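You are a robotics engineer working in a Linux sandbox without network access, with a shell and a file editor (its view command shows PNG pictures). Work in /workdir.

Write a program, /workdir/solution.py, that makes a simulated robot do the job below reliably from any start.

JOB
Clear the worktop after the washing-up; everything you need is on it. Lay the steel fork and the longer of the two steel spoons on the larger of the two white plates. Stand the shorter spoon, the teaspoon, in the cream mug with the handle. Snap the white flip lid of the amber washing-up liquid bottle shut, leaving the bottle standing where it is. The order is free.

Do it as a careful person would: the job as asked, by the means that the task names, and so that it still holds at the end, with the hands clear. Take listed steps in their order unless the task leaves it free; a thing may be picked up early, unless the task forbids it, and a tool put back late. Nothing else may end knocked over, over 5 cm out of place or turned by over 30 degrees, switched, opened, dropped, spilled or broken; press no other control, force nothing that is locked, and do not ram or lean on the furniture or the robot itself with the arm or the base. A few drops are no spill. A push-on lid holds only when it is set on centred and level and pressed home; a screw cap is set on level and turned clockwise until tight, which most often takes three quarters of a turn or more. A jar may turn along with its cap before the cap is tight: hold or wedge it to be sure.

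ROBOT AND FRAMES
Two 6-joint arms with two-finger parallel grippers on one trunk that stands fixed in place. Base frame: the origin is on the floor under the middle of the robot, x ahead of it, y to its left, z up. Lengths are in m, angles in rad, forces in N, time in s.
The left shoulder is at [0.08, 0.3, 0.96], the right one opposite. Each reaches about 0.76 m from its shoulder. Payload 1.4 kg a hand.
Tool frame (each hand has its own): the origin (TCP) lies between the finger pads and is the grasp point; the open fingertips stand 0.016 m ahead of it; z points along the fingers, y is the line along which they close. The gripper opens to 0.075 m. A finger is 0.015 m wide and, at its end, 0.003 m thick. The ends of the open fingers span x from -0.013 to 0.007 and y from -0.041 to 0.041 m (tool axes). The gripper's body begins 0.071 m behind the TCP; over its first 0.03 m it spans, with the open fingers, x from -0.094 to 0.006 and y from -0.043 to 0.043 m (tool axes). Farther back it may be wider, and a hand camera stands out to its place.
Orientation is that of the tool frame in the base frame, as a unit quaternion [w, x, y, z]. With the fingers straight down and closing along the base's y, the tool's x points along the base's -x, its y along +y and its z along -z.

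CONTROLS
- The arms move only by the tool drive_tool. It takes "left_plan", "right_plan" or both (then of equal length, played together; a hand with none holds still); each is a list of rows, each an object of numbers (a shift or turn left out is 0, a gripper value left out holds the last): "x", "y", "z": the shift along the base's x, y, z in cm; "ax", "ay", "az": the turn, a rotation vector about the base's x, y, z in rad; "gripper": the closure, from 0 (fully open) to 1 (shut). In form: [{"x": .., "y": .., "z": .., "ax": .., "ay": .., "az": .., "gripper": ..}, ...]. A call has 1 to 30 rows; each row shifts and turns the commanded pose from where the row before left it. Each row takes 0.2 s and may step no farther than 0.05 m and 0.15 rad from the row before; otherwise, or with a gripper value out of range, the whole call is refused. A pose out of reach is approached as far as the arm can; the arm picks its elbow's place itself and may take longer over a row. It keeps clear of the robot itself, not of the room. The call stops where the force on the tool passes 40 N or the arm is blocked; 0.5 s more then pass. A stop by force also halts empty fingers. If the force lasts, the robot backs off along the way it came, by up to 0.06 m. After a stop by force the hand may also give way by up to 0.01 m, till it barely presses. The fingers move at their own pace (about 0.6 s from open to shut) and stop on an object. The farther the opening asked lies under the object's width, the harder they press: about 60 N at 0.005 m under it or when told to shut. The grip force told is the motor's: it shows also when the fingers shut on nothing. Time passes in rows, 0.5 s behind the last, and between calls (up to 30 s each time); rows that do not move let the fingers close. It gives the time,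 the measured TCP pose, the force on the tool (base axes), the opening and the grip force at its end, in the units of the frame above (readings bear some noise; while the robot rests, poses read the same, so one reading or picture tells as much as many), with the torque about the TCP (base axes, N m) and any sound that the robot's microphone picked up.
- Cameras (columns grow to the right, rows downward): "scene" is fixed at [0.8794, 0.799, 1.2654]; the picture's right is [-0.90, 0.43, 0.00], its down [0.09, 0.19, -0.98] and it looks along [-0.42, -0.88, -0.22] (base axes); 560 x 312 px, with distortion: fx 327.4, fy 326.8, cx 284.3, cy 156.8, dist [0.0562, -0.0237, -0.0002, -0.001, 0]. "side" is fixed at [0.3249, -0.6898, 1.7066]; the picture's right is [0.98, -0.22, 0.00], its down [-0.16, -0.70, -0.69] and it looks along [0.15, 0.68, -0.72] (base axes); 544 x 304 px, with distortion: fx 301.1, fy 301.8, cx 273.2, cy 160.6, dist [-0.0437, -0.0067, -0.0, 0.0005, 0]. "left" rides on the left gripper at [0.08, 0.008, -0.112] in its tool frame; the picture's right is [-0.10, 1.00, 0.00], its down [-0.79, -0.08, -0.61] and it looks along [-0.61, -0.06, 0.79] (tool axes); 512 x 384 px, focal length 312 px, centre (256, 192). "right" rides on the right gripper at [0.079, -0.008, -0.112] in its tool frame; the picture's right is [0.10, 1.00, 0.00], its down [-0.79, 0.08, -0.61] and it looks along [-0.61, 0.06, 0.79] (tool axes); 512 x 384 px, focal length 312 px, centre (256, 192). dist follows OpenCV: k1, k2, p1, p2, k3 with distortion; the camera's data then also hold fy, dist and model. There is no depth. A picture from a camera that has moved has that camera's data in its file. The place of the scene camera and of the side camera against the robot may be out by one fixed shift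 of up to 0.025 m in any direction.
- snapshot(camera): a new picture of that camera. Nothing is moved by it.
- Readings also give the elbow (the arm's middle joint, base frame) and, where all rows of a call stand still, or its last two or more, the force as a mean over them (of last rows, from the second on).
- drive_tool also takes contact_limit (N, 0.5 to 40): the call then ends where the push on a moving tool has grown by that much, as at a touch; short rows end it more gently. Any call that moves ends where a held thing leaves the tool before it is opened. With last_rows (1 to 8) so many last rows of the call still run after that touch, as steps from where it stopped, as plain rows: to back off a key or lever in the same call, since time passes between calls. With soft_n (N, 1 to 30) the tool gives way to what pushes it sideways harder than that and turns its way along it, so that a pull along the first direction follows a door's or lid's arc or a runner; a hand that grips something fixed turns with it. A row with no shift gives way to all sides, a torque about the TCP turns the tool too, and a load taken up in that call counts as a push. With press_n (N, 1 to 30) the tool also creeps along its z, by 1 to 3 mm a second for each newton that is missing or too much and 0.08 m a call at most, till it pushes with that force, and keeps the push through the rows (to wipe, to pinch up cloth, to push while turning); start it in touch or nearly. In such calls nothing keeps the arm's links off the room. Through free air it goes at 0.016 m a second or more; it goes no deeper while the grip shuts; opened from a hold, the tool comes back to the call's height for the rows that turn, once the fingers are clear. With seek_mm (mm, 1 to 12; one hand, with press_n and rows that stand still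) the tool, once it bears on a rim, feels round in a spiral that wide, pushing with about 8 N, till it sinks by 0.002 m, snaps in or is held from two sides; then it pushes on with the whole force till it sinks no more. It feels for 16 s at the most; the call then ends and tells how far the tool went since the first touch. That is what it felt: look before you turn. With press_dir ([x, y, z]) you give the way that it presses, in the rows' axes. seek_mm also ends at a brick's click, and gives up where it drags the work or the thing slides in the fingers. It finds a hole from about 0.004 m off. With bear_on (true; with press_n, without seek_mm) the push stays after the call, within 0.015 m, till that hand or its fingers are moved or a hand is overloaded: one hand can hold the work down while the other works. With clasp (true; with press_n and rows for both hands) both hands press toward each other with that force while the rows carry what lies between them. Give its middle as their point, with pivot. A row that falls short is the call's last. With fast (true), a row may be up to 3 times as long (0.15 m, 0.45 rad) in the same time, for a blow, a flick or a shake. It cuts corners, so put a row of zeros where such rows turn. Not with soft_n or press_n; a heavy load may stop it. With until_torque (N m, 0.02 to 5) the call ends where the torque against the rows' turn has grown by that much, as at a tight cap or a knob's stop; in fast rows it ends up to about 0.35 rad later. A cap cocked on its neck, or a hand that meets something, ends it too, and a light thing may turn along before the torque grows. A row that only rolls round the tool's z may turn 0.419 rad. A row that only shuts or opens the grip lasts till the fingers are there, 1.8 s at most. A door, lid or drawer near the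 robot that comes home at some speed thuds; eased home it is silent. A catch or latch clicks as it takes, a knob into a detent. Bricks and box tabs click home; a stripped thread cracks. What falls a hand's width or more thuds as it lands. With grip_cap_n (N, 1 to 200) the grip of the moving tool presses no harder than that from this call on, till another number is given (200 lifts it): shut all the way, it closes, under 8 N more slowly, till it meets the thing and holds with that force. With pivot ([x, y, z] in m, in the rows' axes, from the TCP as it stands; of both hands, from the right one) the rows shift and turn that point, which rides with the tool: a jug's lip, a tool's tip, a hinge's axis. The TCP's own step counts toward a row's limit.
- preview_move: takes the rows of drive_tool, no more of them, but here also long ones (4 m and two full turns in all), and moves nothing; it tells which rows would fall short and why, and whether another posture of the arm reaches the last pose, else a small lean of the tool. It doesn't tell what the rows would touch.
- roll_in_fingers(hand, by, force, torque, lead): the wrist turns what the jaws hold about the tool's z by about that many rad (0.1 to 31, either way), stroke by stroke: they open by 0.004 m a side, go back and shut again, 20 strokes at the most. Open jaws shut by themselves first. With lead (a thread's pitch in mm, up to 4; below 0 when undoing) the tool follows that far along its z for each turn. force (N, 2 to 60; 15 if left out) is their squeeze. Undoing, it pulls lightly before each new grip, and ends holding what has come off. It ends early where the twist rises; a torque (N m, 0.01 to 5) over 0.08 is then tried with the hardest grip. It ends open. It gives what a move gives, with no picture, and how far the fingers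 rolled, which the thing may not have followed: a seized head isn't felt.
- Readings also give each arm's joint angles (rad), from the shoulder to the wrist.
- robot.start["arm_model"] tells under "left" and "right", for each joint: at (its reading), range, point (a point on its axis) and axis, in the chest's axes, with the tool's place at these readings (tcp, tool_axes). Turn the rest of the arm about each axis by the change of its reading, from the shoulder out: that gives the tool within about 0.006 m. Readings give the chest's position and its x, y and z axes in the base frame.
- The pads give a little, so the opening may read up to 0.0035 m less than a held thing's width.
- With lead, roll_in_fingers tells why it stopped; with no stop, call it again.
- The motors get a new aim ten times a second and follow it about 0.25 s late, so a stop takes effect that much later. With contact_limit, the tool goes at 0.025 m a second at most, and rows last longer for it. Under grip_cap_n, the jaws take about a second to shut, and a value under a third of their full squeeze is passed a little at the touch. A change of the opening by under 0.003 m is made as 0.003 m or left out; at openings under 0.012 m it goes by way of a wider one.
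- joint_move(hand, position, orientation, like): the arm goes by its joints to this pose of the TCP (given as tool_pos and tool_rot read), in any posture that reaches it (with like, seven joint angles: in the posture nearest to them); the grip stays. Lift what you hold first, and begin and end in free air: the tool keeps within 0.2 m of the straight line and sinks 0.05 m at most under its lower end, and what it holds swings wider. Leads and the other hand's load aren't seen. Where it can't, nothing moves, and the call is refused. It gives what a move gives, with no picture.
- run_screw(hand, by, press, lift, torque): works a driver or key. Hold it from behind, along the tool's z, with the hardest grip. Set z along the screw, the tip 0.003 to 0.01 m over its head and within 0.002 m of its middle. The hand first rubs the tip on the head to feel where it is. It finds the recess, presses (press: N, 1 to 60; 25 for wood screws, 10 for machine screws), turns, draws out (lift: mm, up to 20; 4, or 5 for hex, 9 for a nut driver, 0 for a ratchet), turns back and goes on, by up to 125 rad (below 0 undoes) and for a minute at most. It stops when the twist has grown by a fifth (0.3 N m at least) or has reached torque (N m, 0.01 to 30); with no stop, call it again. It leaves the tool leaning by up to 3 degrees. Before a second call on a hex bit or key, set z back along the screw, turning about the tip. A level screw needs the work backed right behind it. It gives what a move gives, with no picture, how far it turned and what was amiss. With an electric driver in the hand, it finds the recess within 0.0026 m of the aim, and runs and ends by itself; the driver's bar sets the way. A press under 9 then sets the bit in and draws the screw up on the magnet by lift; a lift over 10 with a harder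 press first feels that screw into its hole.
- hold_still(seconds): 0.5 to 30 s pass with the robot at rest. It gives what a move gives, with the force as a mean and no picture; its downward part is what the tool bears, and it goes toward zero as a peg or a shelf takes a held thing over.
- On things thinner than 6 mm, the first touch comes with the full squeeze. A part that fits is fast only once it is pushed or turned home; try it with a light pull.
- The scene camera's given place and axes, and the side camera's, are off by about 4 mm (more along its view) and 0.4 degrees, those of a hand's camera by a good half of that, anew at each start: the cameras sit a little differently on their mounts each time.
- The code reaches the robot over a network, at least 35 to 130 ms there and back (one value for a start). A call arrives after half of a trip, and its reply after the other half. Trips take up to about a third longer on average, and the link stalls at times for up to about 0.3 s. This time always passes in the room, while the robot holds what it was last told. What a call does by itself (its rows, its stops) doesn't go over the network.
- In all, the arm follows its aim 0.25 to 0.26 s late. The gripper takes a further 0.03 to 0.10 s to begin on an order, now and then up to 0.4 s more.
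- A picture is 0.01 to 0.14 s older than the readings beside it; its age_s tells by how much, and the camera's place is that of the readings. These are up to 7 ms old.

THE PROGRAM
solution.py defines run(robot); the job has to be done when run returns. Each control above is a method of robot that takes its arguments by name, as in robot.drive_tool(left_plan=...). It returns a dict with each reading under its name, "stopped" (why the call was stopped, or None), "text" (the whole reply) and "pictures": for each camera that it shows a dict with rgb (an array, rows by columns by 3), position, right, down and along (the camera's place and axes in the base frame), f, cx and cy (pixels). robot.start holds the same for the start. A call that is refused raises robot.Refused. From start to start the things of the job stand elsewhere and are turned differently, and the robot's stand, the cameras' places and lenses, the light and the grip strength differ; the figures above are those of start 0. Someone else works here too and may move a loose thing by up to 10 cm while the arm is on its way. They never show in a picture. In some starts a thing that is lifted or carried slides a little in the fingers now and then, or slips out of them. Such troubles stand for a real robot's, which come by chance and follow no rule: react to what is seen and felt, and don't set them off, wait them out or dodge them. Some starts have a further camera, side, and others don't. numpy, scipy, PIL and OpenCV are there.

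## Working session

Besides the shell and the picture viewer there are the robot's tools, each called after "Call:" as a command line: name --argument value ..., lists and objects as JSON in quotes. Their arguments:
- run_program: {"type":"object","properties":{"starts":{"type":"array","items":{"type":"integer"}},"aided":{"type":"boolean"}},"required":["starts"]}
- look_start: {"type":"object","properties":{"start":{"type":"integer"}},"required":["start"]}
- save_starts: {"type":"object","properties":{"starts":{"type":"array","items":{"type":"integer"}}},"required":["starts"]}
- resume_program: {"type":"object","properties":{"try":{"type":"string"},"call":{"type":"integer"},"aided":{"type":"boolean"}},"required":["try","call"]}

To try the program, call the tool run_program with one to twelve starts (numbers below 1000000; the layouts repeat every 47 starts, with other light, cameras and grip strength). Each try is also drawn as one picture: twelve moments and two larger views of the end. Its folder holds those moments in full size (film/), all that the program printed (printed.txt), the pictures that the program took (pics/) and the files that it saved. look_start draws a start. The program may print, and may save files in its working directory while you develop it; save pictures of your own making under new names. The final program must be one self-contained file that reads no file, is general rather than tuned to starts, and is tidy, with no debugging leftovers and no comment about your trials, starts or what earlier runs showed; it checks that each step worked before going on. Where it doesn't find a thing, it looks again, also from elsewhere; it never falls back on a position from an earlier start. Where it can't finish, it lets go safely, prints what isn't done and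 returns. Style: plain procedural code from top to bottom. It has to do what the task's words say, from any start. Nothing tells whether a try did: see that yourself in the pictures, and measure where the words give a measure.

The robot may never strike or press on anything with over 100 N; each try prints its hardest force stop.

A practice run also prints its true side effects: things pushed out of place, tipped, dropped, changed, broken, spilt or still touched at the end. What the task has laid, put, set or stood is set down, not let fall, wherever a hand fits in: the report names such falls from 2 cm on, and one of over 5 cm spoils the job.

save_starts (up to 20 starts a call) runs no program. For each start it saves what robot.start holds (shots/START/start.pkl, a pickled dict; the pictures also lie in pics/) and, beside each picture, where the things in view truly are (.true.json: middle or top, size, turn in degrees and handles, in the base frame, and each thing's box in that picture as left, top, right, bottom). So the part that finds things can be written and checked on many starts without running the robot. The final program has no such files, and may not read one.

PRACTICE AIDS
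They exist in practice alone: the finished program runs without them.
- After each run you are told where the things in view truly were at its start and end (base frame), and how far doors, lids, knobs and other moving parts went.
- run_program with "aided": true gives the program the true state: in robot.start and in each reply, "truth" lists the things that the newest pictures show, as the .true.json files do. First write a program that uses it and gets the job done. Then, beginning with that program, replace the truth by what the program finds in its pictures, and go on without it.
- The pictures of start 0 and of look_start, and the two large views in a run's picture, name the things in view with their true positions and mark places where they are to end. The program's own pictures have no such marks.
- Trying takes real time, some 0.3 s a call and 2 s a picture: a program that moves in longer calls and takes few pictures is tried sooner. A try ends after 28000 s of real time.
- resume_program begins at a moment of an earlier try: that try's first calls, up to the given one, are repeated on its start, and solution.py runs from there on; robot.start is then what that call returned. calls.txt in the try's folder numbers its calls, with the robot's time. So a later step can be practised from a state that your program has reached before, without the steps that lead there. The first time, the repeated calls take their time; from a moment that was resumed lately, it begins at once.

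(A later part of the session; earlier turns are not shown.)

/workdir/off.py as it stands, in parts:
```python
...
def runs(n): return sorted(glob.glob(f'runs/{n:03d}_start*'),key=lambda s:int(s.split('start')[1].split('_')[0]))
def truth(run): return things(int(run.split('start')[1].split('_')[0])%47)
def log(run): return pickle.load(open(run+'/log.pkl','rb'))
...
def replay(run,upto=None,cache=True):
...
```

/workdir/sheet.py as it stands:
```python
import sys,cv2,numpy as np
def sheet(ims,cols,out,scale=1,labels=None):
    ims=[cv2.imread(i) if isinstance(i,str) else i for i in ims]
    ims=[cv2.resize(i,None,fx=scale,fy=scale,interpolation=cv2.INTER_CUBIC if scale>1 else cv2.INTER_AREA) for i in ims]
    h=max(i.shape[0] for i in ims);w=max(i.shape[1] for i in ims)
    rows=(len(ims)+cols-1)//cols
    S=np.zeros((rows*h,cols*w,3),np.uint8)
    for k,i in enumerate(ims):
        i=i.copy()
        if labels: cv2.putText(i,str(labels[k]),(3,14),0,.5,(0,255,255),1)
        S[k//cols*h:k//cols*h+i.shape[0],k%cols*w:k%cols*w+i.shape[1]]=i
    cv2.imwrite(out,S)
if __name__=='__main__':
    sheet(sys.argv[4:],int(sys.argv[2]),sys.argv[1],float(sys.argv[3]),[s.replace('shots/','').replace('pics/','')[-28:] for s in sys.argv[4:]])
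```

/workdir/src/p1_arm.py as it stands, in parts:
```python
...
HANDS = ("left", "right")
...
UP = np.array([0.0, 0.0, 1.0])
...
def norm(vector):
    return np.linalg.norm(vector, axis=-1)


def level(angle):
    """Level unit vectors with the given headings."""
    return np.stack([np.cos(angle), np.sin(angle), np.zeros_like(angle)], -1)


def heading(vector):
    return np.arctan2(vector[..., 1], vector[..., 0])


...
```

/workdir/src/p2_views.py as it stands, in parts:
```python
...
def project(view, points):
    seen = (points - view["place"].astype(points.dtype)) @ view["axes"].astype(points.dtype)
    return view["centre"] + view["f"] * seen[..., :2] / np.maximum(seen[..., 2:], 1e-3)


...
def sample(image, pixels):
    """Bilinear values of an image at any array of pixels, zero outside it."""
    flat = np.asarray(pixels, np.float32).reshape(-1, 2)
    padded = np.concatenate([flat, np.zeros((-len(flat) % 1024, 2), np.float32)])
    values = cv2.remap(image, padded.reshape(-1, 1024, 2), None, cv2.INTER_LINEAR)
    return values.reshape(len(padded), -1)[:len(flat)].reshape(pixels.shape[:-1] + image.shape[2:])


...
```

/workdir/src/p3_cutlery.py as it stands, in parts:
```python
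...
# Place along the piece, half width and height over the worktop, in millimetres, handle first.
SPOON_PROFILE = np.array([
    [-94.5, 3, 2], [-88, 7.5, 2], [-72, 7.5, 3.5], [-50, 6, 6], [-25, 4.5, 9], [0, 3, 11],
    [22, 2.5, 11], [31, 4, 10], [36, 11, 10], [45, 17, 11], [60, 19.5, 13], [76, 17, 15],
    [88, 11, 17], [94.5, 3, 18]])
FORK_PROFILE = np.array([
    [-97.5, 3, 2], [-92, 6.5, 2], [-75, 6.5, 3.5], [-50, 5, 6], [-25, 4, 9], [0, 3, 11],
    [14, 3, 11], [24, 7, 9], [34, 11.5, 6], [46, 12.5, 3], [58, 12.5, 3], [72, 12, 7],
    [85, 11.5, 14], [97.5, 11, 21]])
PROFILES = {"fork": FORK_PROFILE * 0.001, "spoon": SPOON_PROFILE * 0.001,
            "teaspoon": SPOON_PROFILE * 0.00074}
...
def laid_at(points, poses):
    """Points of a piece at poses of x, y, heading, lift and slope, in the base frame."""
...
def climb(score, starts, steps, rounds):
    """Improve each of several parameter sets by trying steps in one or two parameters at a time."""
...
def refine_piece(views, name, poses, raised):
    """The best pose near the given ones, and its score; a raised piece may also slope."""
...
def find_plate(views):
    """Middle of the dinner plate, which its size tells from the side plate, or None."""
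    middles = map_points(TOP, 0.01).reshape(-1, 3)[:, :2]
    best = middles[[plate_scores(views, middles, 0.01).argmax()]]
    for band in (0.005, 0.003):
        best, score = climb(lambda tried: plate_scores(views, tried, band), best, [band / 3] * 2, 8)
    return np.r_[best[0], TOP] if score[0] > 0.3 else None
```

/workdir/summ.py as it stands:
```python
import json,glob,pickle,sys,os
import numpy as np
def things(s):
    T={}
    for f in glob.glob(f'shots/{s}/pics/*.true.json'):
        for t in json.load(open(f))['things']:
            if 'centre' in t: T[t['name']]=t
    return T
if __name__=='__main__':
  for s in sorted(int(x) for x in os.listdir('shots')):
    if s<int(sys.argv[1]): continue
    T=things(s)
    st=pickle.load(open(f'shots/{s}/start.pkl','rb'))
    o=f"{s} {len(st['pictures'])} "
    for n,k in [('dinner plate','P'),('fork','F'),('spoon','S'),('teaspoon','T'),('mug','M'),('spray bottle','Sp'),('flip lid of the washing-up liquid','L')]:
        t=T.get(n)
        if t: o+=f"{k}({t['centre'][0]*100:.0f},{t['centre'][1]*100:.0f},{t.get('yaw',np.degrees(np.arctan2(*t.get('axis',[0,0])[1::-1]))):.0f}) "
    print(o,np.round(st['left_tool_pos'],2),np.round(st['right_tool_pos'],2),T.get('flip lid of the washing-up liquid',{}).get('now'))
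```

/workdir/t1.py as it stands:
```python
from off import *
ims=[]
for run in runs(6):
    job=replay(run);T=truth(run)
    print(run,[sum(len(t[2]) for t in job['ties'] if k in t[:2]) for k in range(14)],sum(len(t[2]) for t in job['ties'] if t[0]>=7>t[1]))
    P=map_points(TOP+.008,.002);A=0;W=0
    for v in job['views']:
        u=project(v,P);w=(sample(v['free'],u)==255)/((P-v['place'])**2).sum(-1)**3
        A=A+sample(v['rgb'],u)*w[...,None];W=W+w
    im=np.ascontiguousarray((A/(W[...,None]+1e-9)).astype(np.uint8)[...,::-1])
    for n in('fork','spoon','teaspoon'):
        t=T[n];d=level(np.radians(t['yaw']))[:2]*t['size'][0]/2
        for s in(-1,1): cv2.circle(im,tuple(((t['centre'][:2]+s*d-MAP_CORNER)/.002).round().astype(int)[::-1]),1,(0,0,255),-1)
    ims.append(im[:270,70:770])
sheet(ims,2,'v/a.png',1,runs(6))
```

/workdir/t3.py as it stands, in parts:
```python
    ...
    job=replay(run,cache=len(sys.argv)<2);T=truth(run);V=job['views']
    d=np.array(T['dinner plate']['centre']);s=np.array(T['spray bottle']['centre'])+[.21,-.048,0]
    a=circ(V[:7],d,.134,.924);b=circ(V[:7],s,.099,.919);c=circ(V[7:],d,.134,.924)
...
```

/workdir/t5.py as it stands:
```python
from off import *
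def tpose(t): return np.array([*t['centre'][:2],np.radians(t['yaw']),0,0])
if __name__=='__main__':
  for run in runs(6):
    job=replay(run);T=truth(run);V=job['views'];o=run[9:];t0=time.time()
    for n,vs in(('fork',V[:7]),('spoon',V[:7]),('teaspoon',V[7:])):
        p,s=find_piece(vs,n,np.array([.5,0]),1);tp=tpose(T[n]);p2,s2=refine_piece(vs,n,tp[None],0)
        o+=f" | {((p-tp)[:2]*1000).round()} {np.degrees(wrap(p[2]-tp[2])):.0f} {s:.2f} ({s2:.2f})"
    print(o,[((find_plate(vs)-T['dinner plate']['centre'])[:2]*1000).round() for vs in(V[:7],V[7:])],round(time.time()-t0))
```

View /workdir/v/a.png

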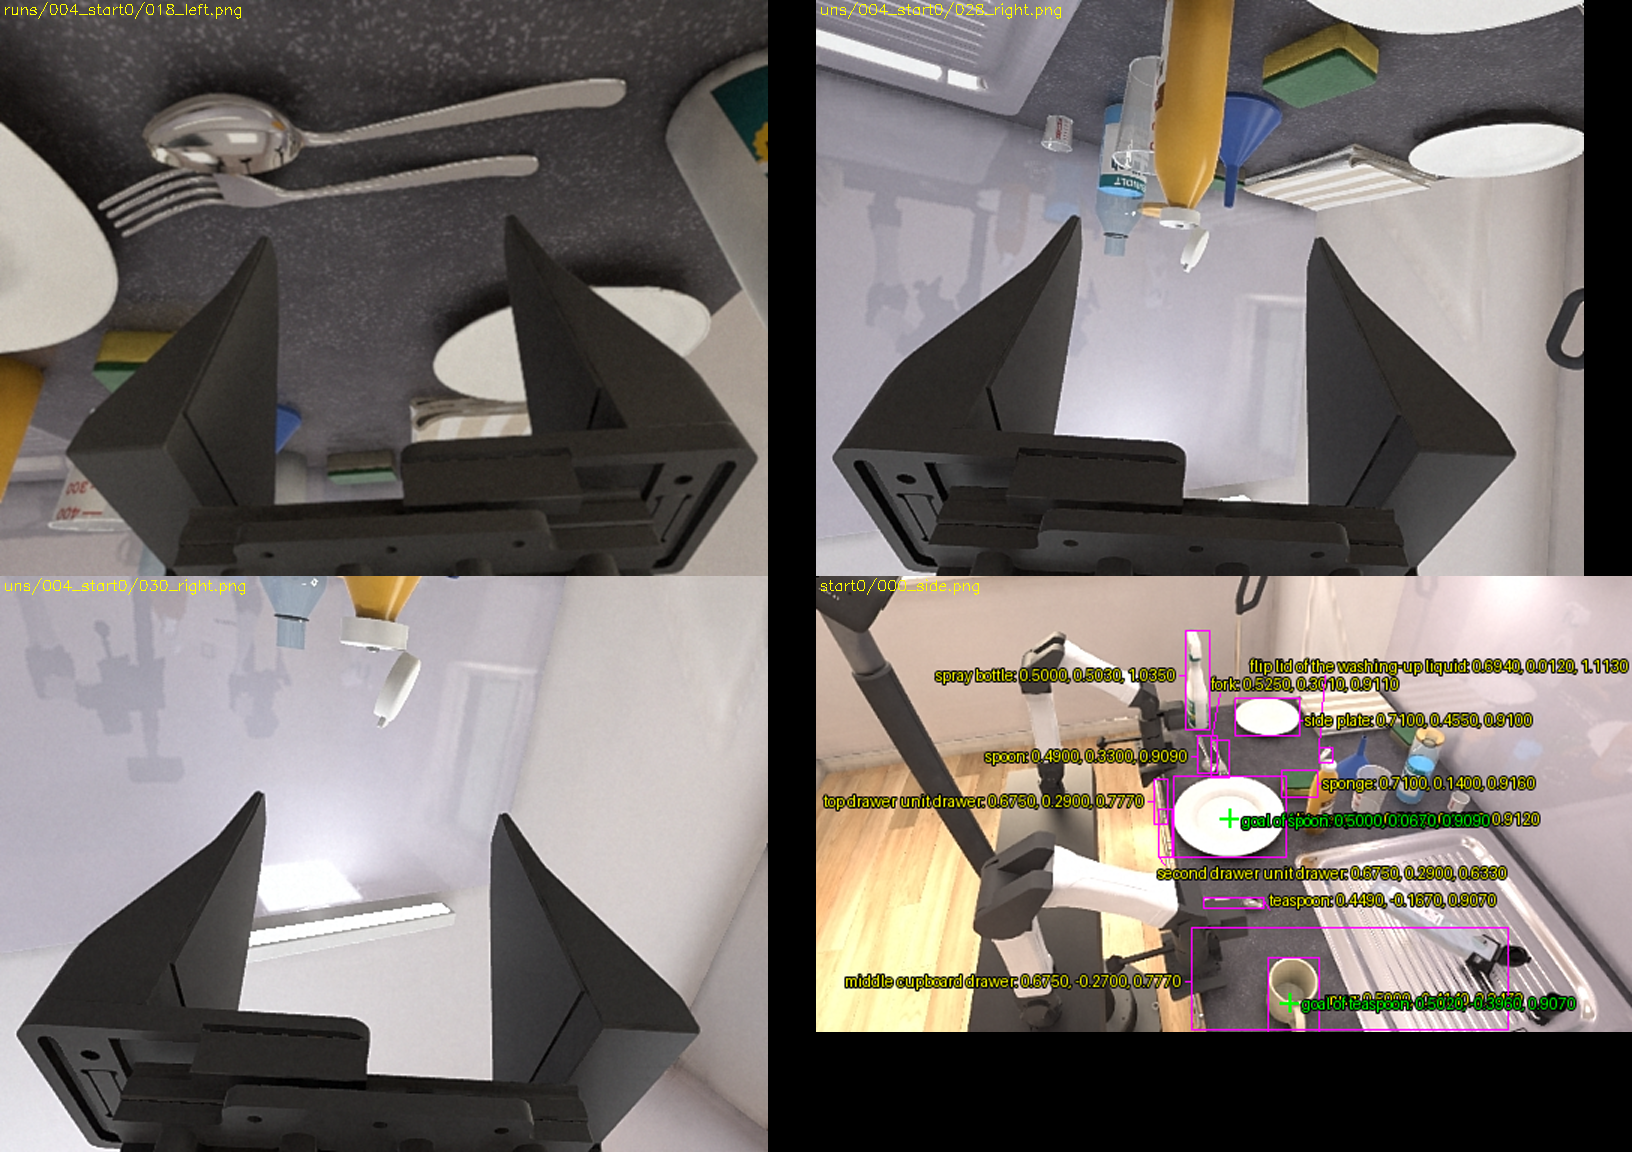

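```bash
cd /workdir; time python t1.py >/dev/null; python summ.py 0
```

```text
0 4 P(50,7,-90) F(52,30,-90) S(49,33,-90) T(45,-17,-21) M(50,-41,-96) Sp(50,50,-90) L(69,1,-141)  [0.31 0.3  0.88] [ 0.31 -0.3   0.88] 70.0
1 4 P(50,2,-90) F(52,25,-90) S(42,27,-89) T(42,-24,-62) M(57,-38,-111) Sp(50,45,-90) L(74,-9,-36)  [0.3  0.3  0.89] [ 0.31 -0.3   0.88] 70.0
2 4 P(44,0,-180) F(44,25,-86) S(34,30,-91) T(40,-20,178) M(48,-49,-101) Sp(45,45,-90) L(68,-2,85)  [0.3  0.3  1.03] [ 0.24 -0.46  1.03] 70.0
3 4 P(50,-13,-90) F(56,12,-86) S(42,12,94) T(45,-32,163) M(49,-46,-56) Sp(50,30,-90) L(71,-18,-171)  [0.31 0.3  0.89] [ 0.31 -0.3   0.88] 70.0
4 4 P(55,7,-90) F(57,30,-90) S(54,33,-90) T(58,-14,138) M(59,-34,-130) Sp(55,50,-90) L(72,-2,-68)  [0.31 0.3  0.89] [ 0.31 -0.3   0.88] 70.0
5 4 P(50,-3,-90) F(57,24,-97) S(40,28,-79) T(55,-25,-98) M(55,-52,-42) Sp(50,40,-90) L(71,-8,-170)  [0.31 0.3  0.89] [ 0.31 -0.3   0.88] 70.0
6 4 P(45,-7,-90) F(63,20,7) S(45,21,-100) T(41,-34,-38) M(55,-35,-67) Sp(50,40,-90) L(76,-6,91)  [0.3  0.3  0.89] [ 0.31 -0.3   0.88] 70.0
7 4 P(47,1,-179) F(42,32,90) S(49,28,-90) T(44,-20,129) M(53,-39,127) Sp(50,45,-90) L(69,-4,-126)  [0.27 0.47 0.89] [ 0.31 -0.3   0.88] 70.0
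8 4 P(50,2,-90) F(56,28,88) S(49,28,-90) T(42,-22,96) M(48,-42,147) Sp(50,45,-90) L(76,-9,178)  [0.31 0.3  0.88] [ 0.31 -0.3   0.88] 70.0
9 4 P(45,12,-90) F(48,35,-90) S(44,38,-90) T(49,-16,-135) M(49,-36,87) Sp(45,55,-90) L(68,7,53)  [0.24 0.49 1.03] [ 0.24 -0.46  1.03] 70.0
10 4 P(48,10,180) F(52,35,-90) S(40,47,100) T(54,-12,58) M(42,-28,147) Sp(50,55,-90) L(72,4,57)  [0.29 0.57 0.89] [ 0.29 -0.38  0.88] 70.0
11 4 P(50,7,-90) F(52,30,-90) S(49,33,-90) T(45,-20,-180) M(43,-33,-73) Sp(50,50,-90) L(73,2,141)  [0.31 0.3  1.03] [ 0.24 -0.46  1.03] 70.0
12 4 P(55,2,-90) F(61,26,170) S(45,30,-87) T(48,-22,160) M(49,-38,-175) Sp(55,45,-90) L(76,-9,31)  [0.31 0.3  0.89] [ 0.31 -0.3   0.88] 70.0
13 4 P(50,7,-90) F(52,30,-90) S(41,34,-128) T(53,-13,1) M(43,-33,129) Sp(50,50,-90) L(72,-3,54)  [0.31 0.3  0.88] [ 0.29 -0.38  0.88] 70.0
14 4 P(50,2,-90) F(44,29,-92) S(49,28,-90) T(44,-33,-6) M(57,-24,-77) Sp(50,45,-90) L(69,-5,-63)  [0.31 0.3  0.89] [ 0.31 -0.3   0.88] 70.0
15 4 P(45,12,-90) F(48,35,-90) S(44,38,-90) T(46,-17,-143) M(48,-30,165) Sp(45,55,-90) L(69,2,141)  [0.25 0.48 1.03] [ 0.24 -0.46  1.03] 70.0
16 4 P(50,7,-90) F(64,30,-163) S(44,33,84) T(51,-15,-113) M(51,-37,-166) Sp(50,50,-90) L(71,0,74)  [0.31 0.3  0.89] [ 0.31 -0.3   0.88] 70.0
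17 4 P(47,3,97) F(52,30,-90) S(49,33,-90) T(40,-24,-122) M(50,-40,9) Sp(50,50,-90) L(70,4,-161)  [0.31 0.3  0.89] [ 0.31 -0.3   0.88] 70.0
18 4 P(51,-2,169) F(44,26,79) S(57,27,-78) T(50,-30,68) M(62,-48,-34) Sp(55,45,-90) L(75,-2,23)  [0.31 0.3  0.89] [ 0.31 -0.3   0.88] 70.0
19 4 P(50,-13,-90) F(42,16,80) S(49,13,-90) T(41,-49,-96) M(50,-56,110) Sp(50,30,-90) L(76,-20,93)  [0.31 0.3  0.89] [ 0.31 -0.3   0.88] 70.0
20 4 P(48,-2,90) F(66,18,23) S(46,23,55) T(50,-32,85) M(47,-47,-74) Sp(50,40,-90) L(74,-14,-34)  [0.31 0.3  0.88] [ 0.31 -0.3   0.88] 70.0
21 4 P(50,-3,-90) F(57,29,-93) S(38,28,91) T(42,-26,128) M(50,-41,19) Sp(50,40,-90) L(70,-9,26)  [0.31 0.3  0.88] [ 0.31 -0.3   0.88] 70.0
22 4 P(48,-5,-90) F(52,20,-90) S(49,23,-90) T(40,-29,51) M(56,-28,-56) Sp(50,40,-90) L(71,-9,6)  [0.31 0.3  0.89] [ 0.31 -0.3   0.88] 70.0
23 4 P(53,18,171) F(66,44,-5) S(44,50,-108) T(61,-5,-178) M(54,-20,115) Sp(55,65,-90) L(76,14,-29)  [0.31 0.3  0.88] [ 0.31 -0.3   0.88] 70.0
24 4 P(50,-3,-90) F(62,19,165) S(42,29,-88) T(50,-29,2) M(55,-46,-35) Sp(50,40,-90) L(75,-12,-80)  [0.31 0.3  0.88] [ 0.3  -0.3   0.88] 70.0
25 4 P(45,22,-90) F(46,47,70) S(35,54,-115) T(45,-3,113) M(51,-21,165) Sp(45,65,-90) L(70,14,124)  [0.2  0.52 1.03] [ 0.24 -0.46  1.03] 70.0
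26 4 P(50,-3,-90) F(41,23,112) S(50,24,97) T(52,-26,35) M(50,-47,-113) Sp(50,40,-90) L(74,-12,-82)  [0.31 0.3  0.89] [ 0.31 -0.3   0.88] 70.0
27 4 P(50,7,-90) F(46,28,-8) S(57,42,-90) T(41,-28,59) M(54,-31,-49) Sp(50,50,-90) L(74,1,144)  [0.3  0.3  0.89] [ 0.31 -0.3   0.88] 70.0
28 4 P(50,7,-90) F(52,30,-90) S(41,33,40) T(44,-23,-98) M(56,-21,32) Sp(50,50,-90) L(69,2,178)  [0.31 0.3  0.88] [ 0.31 -0.3   0.88] 70.0
29 4 P(50,7,-90) F(63,32,2) S(47,32,90) T(44,-16,-26) M(55,-42,-59) Sp(50,50,-90) L(73,0,-157)  [0.31 0.3  0.89] [ 0.31 -0.3   0.88] 70.0
30 4 P(50,12,-90) F(52,35,-90) S(43,42,-86) T(40,-10,-72) M(46,-26,171) Sp(50,55,-90) L(73,1,-26)  [0.3  0.56 0.89] [ 0.31 -0.3   0.88] 70.0
31 4 P(45,2,-90) F(54,22,180) S(33,33,-96) T(44,-18,-158) M(44,-40,113) Sp(45,45,-90) L(67,-4,-159)  [0.31 0.3  1.03] [ 0.24 -0.46  1.03] 70.0
32 4 P(51,2,-3) F(60,27,82) S(47,27,-101) T(50,-21,40) M(62,-36,2) Sp(55,45,-90) L(72,-3,36)  [0.31 0.3  0.88] [ 0.31 -0.3   0.88] 70.0
33 4 P(45,12,-90) F(48,35,-90) S(44,38,-90) T(40,-6,15) M(51,-31,-59) Sp(45,55,-90) L(64,-1,-1)  [0.24 0.49 1.03] [ 0.24 -0.46  1.03] 70.0
34 4 P(50,17,-90) F(52,40,-90) S(44,43,-82) T(49,-6,55) M(53,-30,15) Sp(50,60,-90) L(73,9,-76)  [0.28 0.58 0.89] [ 0.31 -0.3   0.88] 70.0
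35 4 P(45,22,-90) F(35,48,93) S(44,48,-90) T(36,-5,-67) M(50,-6,22) Sp(45,65,-90) L(70,10,51)  [0.31 0.3  1.03] [ 0.24 -0.46  1.03] 70.0
36 4 P(50,7,-90) F(60,28,12) S(41,40,86) T(42,-15,90) M(50,-41,-37) Sp(50,50,-90) L(73,-2,-67)  [0.31 0.3  0.88] [ 0.31 -0.3   0.88] 70.0
real	0m2.064s
user	0m1.930s
sys	0m0.429s
```

View /workdir/v/a.png

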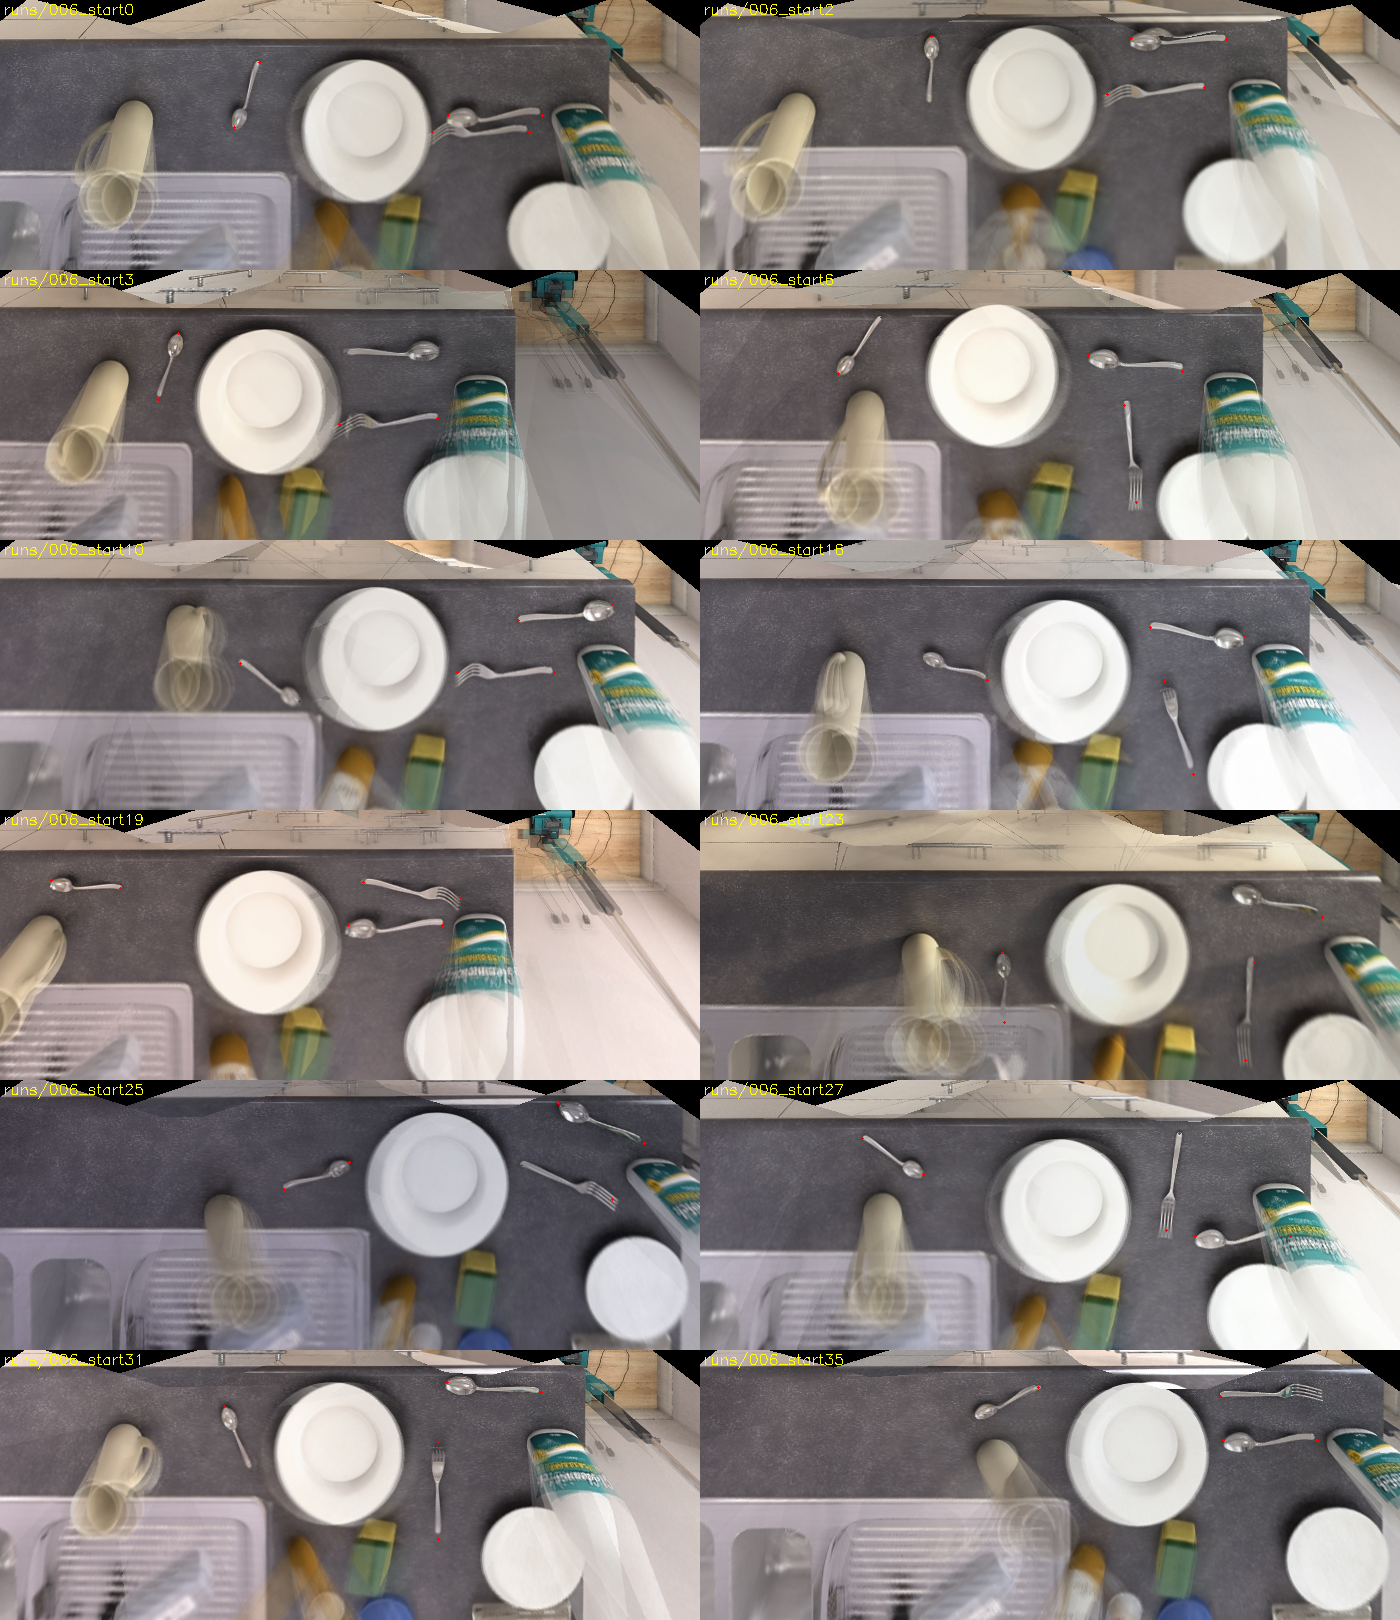

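```bash
cd /workdir; cat > t6.py <<'EOF'
# fit cutlery profiles by signed edge gradient
from off import *
from t5 import tpose
from scipy.optimize import minimize
D=[(replay(r),truth(r),r) for r in runs(6)]
for job,T,r in D:
    for v in job['views']:
        v['sm']={b:cv2.GaussianBlur(v['shade'],(0,0),b) for b in (1.5,.7)}
def strokes_of(prof):
    sides=np.stack([prof,prof*[1,-1,1]],1); s=np.stack([sides[:-1],sides[1:]],2); s[:,1]=s[:,1,::-1].copy(); return s
def sc(vs,S,b):
    tot=0
    for v in vs:
        e=project(v,S);d=e[...,1,:]-e[...,0,:];L=norm(d);n=np.stack([-d[...,1],d[...,0]],-1)/(L[...,None]+1e-6)
        for a in (.25,.75):
            m=e[...,0,:]+a*d
            g=sample(v['sm'][b],m+n)-sample(v['sm'][b],m-n)
            ok=(sample(v['free'],m)==255)&(m[...,1]>3)&(m[...,0]>3)&(m[...,0]<508)
            tot=tot+np.tanh(2*g)*ok*L
    return tot
out={}
for name in ('spoon','fork','teaspoon'):
    P0=PROFILES[name];Lh=P0[-1,0]
    s=np.unique(np.r_[np.linspace(-1,1,25),-.97,.97,.96-.085,.29,.375])*Lh
    prof=np.column_stack([np.interp(s,P0[:,0],c) for c in P0.T])
    data=[]
    for job,T,r in D:
        vs=job['views'][7:] if name=='teaspoon' else job['views'][:7]
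        p,_=refine_piece(vs,name,tpose(T[name])[None],0)
        vs=[v for v in vs if norm(v['place']-[*p[:2],.9])<.5]
        if vs: data.append([vs,p,tpose(T[name])])
    for it,b in enumerate((1.5,1.5,.7,.7,.7)):
        for rep in range(4):
            for par in (0,1):
                moves=[(0,0)]+[(a,c) for a in(-1,0,1) for c in(-1,0,1) if a or c]
                st=.0006 if b>1 else .0003
                res=[]
                for a,c in moves:
                    q=prof.copy();q[par::2,1]+=a*st;q[par::2,2]+=c*st
                    t=sum(sc(vs,laid_at(strokes_of(q),p),b) for vs,p,_ in data).sum(-1)/np.maximum(norm(np.diff(q,axis=0)),1e-4)
                    res.append(np.r_[t,0]+np.r_[0,t])
                k=np.argmax(res,0)
                for i in range(par,len(s),2): prof[i,1:]+=np.array(moves[k[i]])*st
        for d in data:
            d[1]=climb(lambda tr:sc(d[0],laid_at(strokes_of(prof),tr),b).sum((1,2)),d[1][None],np.array([1,1,14,0,0])*.0004,6)[0][0]
    off=np.array([[(p-t)[:2]@level(t[2])[:2],(p-t)[:2]@level(t[2]+np.pi/2)[:2],*(p-t)[:2]] for _,p,t in data])*1000
    print(name,off.mean(0),off.std(0));print((prof*1000).round(1).T)
    out[name]=(prof,data)
ims=[]
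for name,(prof,data) in out.items():
    for vs,p,_ in data[:8]:
        best=None
        for v in vs:
            e=project(v,laid_at(strokes_of(prof),p));ok=(sample(v['free'],e)==255).mean()-norm(v['place']-[*p[:2],.9])
            if best is None or ok>best[0]: best=(ok,v,e)
        _,v,e=best;c=e.reshape(-1,2).mean(0);M=np.float32([[2.5,0,200-2.5*c[0]],[0,2.5,130-2.5*c[1]]])
        im=cv2.warpAffine(v['rgb'][...,::-1].copy(),M,(400,260),flags=cv2.INTER_CUBIC)
        for q in e.reshape(-1,2): cv2.circle(im,tuple((M@[*q,1]).round().astype(int)),1,(0,0,255),-1)
        ims.append(im)
sheet(ims,4,'v/a.png')
EOF
time python t6.py
```

```text
spoon [ 1.162 -0.608  0.617 -1.317] [1.64  1.666 1.629 1.555]
[[-94.5 -91.7 -86.6 -78.8 -70.9 -63.  -55.1 -47.2 -39.4 -31.5 -23.6 -15.8  -7.9   0.    7.9  15.7  23.6  27.4  31.5  35.4  39.4  47.2  55.1  63.   70.9  78.7  82.7  86.6  91.7  94.5]
 [  3.    5.3   6.3   6.3   5.9   6.    5.7   5.8   5.4   5.2   4.4   3.9   3.8   3.6   3.1   2.9   3.4   3.7   4.1   6.6  12.6  17.4  19.3  19.9  18.7  15.9  14.3  12.3   8.   -2.7]
 [  3.5   3.2   2.7   2.3   2.1   2.7   3.6   4.8   6.1   7.9   8.8  10.6  11.9  12.8  14.3  15.2  15.6  15.5  14.5  13.9  12.5  10.7  10.2  10.4  10.5  11.3  11.6  12.   12.8  12.6]]
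fork [ 1.602  0.23  -0.267 -1.122] [1.477 1.267 1.728 1.445]
[[-97.5 -94.6 -89.4 -81.2 -73.1 -65.  -56.9 -48.8 -40.6 -32.5 -24.4 -16.3  -8.1   0.    8.1  16.2  24.4  28.3  32.5  36.6  40.6  48.8  56.9  65.   73.1  81.2  85.3  89.4  94.6  97.5]
 [  3.6   5.5   5.9   5.6   5.8   5.6   5.7   5.    4.9   4.9   4.3   4.2   3.3   3.3   3.    3.9   7.5   8.9  10.8  11.7  12.1  12.5  12.8  12.2  12.3  12.2  11.8  11.6  11.7   9.5]
 [  3.2   2.9   2.5   2.    2.5   3.    4.1   5.2   6.5   7.2   8.2   9.1   9.8  10.7  11.3  11.2   9.8   9.2   8.    6.9   5.5   3.    1.8   2.6   6.1  10.8  13.6  16.7  19.7  19.8]]
teaspoon [0.274 0.583 1.336 0.182] [0.558 1.923 1.472 0.662]
[[-69.9 -67.8 -64.1 -58.3 -52.4 -46.6 -40.8 -35.  -29.1 -23.3 -17.5 -11.7  -5.8   0.    5.8  11.7  17.5  20.3  23.3  26.2  29.1  35.   40.8  46.6  52.4  58.3  61.2  64.1  67.8  69.9]
 [  1.    4.    5.    4.6   4.6   4.8   4.4   4.3   4.3   3.9   3.6   3.2   3.2   2.8   2.4   2.6   2.7   2.8   3.5   6.7   9.5  12.9  14.1  14.7  13.8  11.9  10.4   8.9   5.4  -1.4]
 [  2.1   1.8   1.    0.6   0.9   1.2   1.9   3.2   4.2   5.2   6.7   7.8   8.9   9.9  11.1  12.   12.5  12.2  11.6  11.   10.4   9.    8.8   8.4   8.5   9.    9.5   9.7   9.7   9.4]]
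real	0m11.758s
user	0m10.183s
sys	0m1.714s
```

View /workdir/v/a.png

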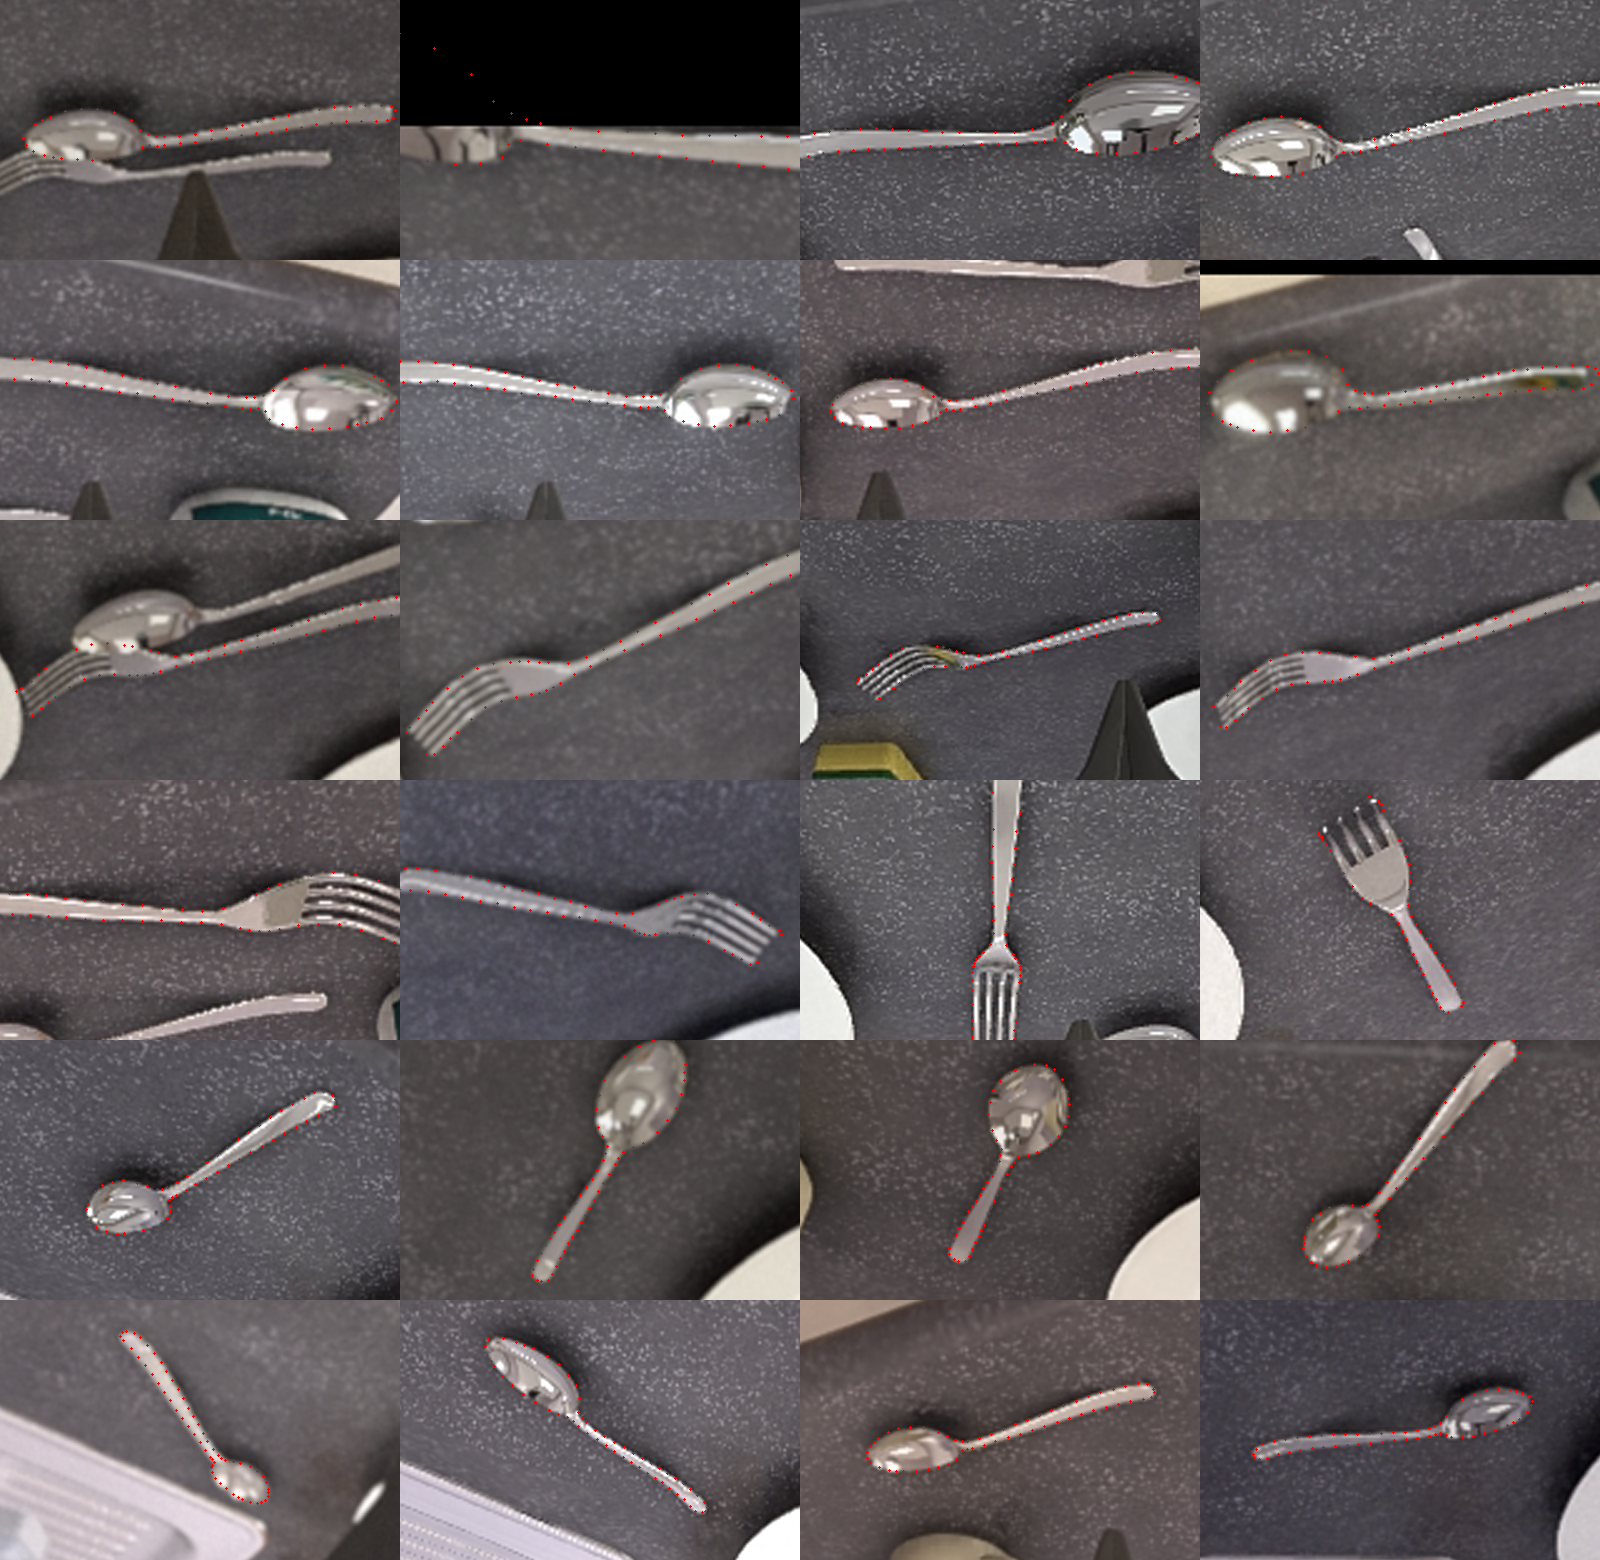

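```bash
cd /workdir; python - <<'EOF'
import re
s=open('src/p3_cutlery.py').read()
a=s.index('SPOON_PROFILE = ');b=s.index('PROFILES = ')
s=s[:a]+'''SPOON_PROFILE = np.array([
    [-94.5, 3.5, 3], [-88, 6.3, 2.5], [-68, 6, 2], [-40, 5.4, 6], [-15, 4, 10.7], [12, 3, 15],
    [29, 3.7, 15.7], [34, 6, 14.5], [39, 12.5, 13], [47, 17.4, 11.4], [61, 20, 10.8],
    [75, 17.6, 11.3], [87, 12, 12.4], [94.5, 3.5, 13]])
FORK_PROFILE = np.array([
    [-97, 3.5, 3], [-92, 5.8, 2.7], [-72, 5.7, 2.4], [-45, 5, 5.8], [-16, 4, 9], [7, 3, 11.3],
    [16, 3.9, 11.2], [24, 7.5, 10], [35, 11.5, 7.3], [48, 12.5, 3], [60, 12.5, 1.8],
    [70, 12.3, 4.5], [84, 11.8, 12.8], [97, 11.3, 20.5]])
'''+s[b:]
open('src/p3_cutlery.py','w').write(s)
EOF
cat > t7.py <<'EOF'
from off import *
def mugc(T):
    t=T['mug'];return np.array(t['centre'])-.019*level(np.radians(t['yaw']))
def lid(T):
    t=T['flip lid of the washing-up liquid'];d=np.array(t['handles'][0])-t['pivot'];a=np.array(t['axis']);c=np.cross(UP,a);c/=norm(c)
    assert c@d>0
    return np.array(t['pivot'])+.016*c,heading(c)
if __name__=='__main__':
  ims=[]
  for r in runs(6):
    job=replay(r);T=truth(r);V=job['views']
    W={}
    for h in HANDS:
        px=[(sample(cv2.blur(V[a]['rgb'],(7,7)),p)) for a,b,p,o in job['ties'] if V[a]['hand']==h]
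        W[h]=np.median(np.concatenate(px),0)
    o=f"{r[14:]} {W['left']} {W['right']}"
    for n,c,vs in(('mug',[*mugc(T)[:2],.95],V[7:]),('amber',[*lid(T)[0][:2],.915],V),('teal',[*T['spray bottle']['centre'][:2],.915],V[:7]),('plate',T['dinner plate']['centre'],V)):
        L=[]
        for v in vs:
            u=project(v,np.array([c]))
            if sample(v['free'],u)[0]==255:
                x=np.log((sample(v['rgb'],u)[0]+10.)/(W[v['hand']]+10));L.append([x[1],x[0]-x[1],x[1]-x[2]])
        o+=f" {n} {np.median(L,0).round(2) if L else None}"
    print(o)
    for k in (4,12):
        v=V[k];ims.append(v['rgb'][::-1,::-1,::-1][80:])
  sheet(ims,4,'v/a.png',.8)
EOF
python t7.py
```

```text
0 [81. 76. 77.] [84. 81. 87.] mug [0.69 0.04 0.24] amber [0.06 0.28 0.93] teal [ 0.15 -0.26  0.23] plate [ 0.95 -0.03  0.06]
2 [85. 82. 83.] [88. 82. 81.] mug [0.77 0.02 0.19] amber [0.31 0.17 0.4 ] teal [ 0.43 -0.07  0.29] plate [ 0.93 -0.03  0.04]
3 [77. 76. 79.] [83. 75. 75.] mug [0.82 0.01 0.21] amber [0.22 0.27 0.95] teal [ 0.03 -0.3   0.44] plate [ 1.03 -0.04  0.05]
6 [89. 87. 90.] [93. 85. 86.] mug [0.63 0.01 0.19] amber [0.49 0.07 0.22] teal [ 0.37 -0.03  0.56] plate [ 0.99 -0.04  0.07]
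10 [91. 86. 91.] [78. 73. 75.] mug [0.7  0.04 0.2 ] amber [0.25 0.2  0.56] teal [ 0.15 -0.75  0.04] plate [ 0.94 -0.04  0.07]
16 [100.  98. 106.] [83. 78. 84.] mug [0.7  0.01 0.18] amber [0.23 0.2  0.54] teal [ 0.31 -0.54  0.05] plate [ 0.89 -0.03  0.07]
19 [93. 85. 88.] [98. 87. 87.] mug [0.68 0.01 0.17] amber [0.1  0.22 0.55] teal [0.64 0.06 0.51] plate [ 0.94 -0.06  0.05]
23 [96. 90. 87.] [76. 71. 70.] mug [0.47 0.04 0.2 ] amber [-0.17  0.27  0.88] teal [ 0.21 -0.53  0.07] plate [ 0.91 -0.05  0.03]
25 [70. 69. 79.] [76. 72. 82.] mug [0.41 0.03 0.21] amber [0.43 0.05 0.16] teal [ 0.   -0.61  0.16] plate [ 0.96 -0.02  0.09]
27 [ 99.  96. 100.] [80. 77. 82.] mug [0.64 0.01 0.2 ] amber [0.17 0.24 0.72] teal [ 0.37 -0.43  0.05] plate [ 0.92 -0.03  0.06]
31 [86. 81. 85.] [94. 85. 88.] mug [0.69 0.   0.17] amber [0.03 0.27 0.89] teal [0.89 0.05 0.27] plate [ 0.97 -0.04  0.07]
35 [82. 79. 83.] [100.  93.  98.] mug [0.31 0.03 0.21] amber [0.32 0.17 0.47] teal [ 0.01 -0.93  0.05] plate [ 0.97 -0.03  0.05]
```

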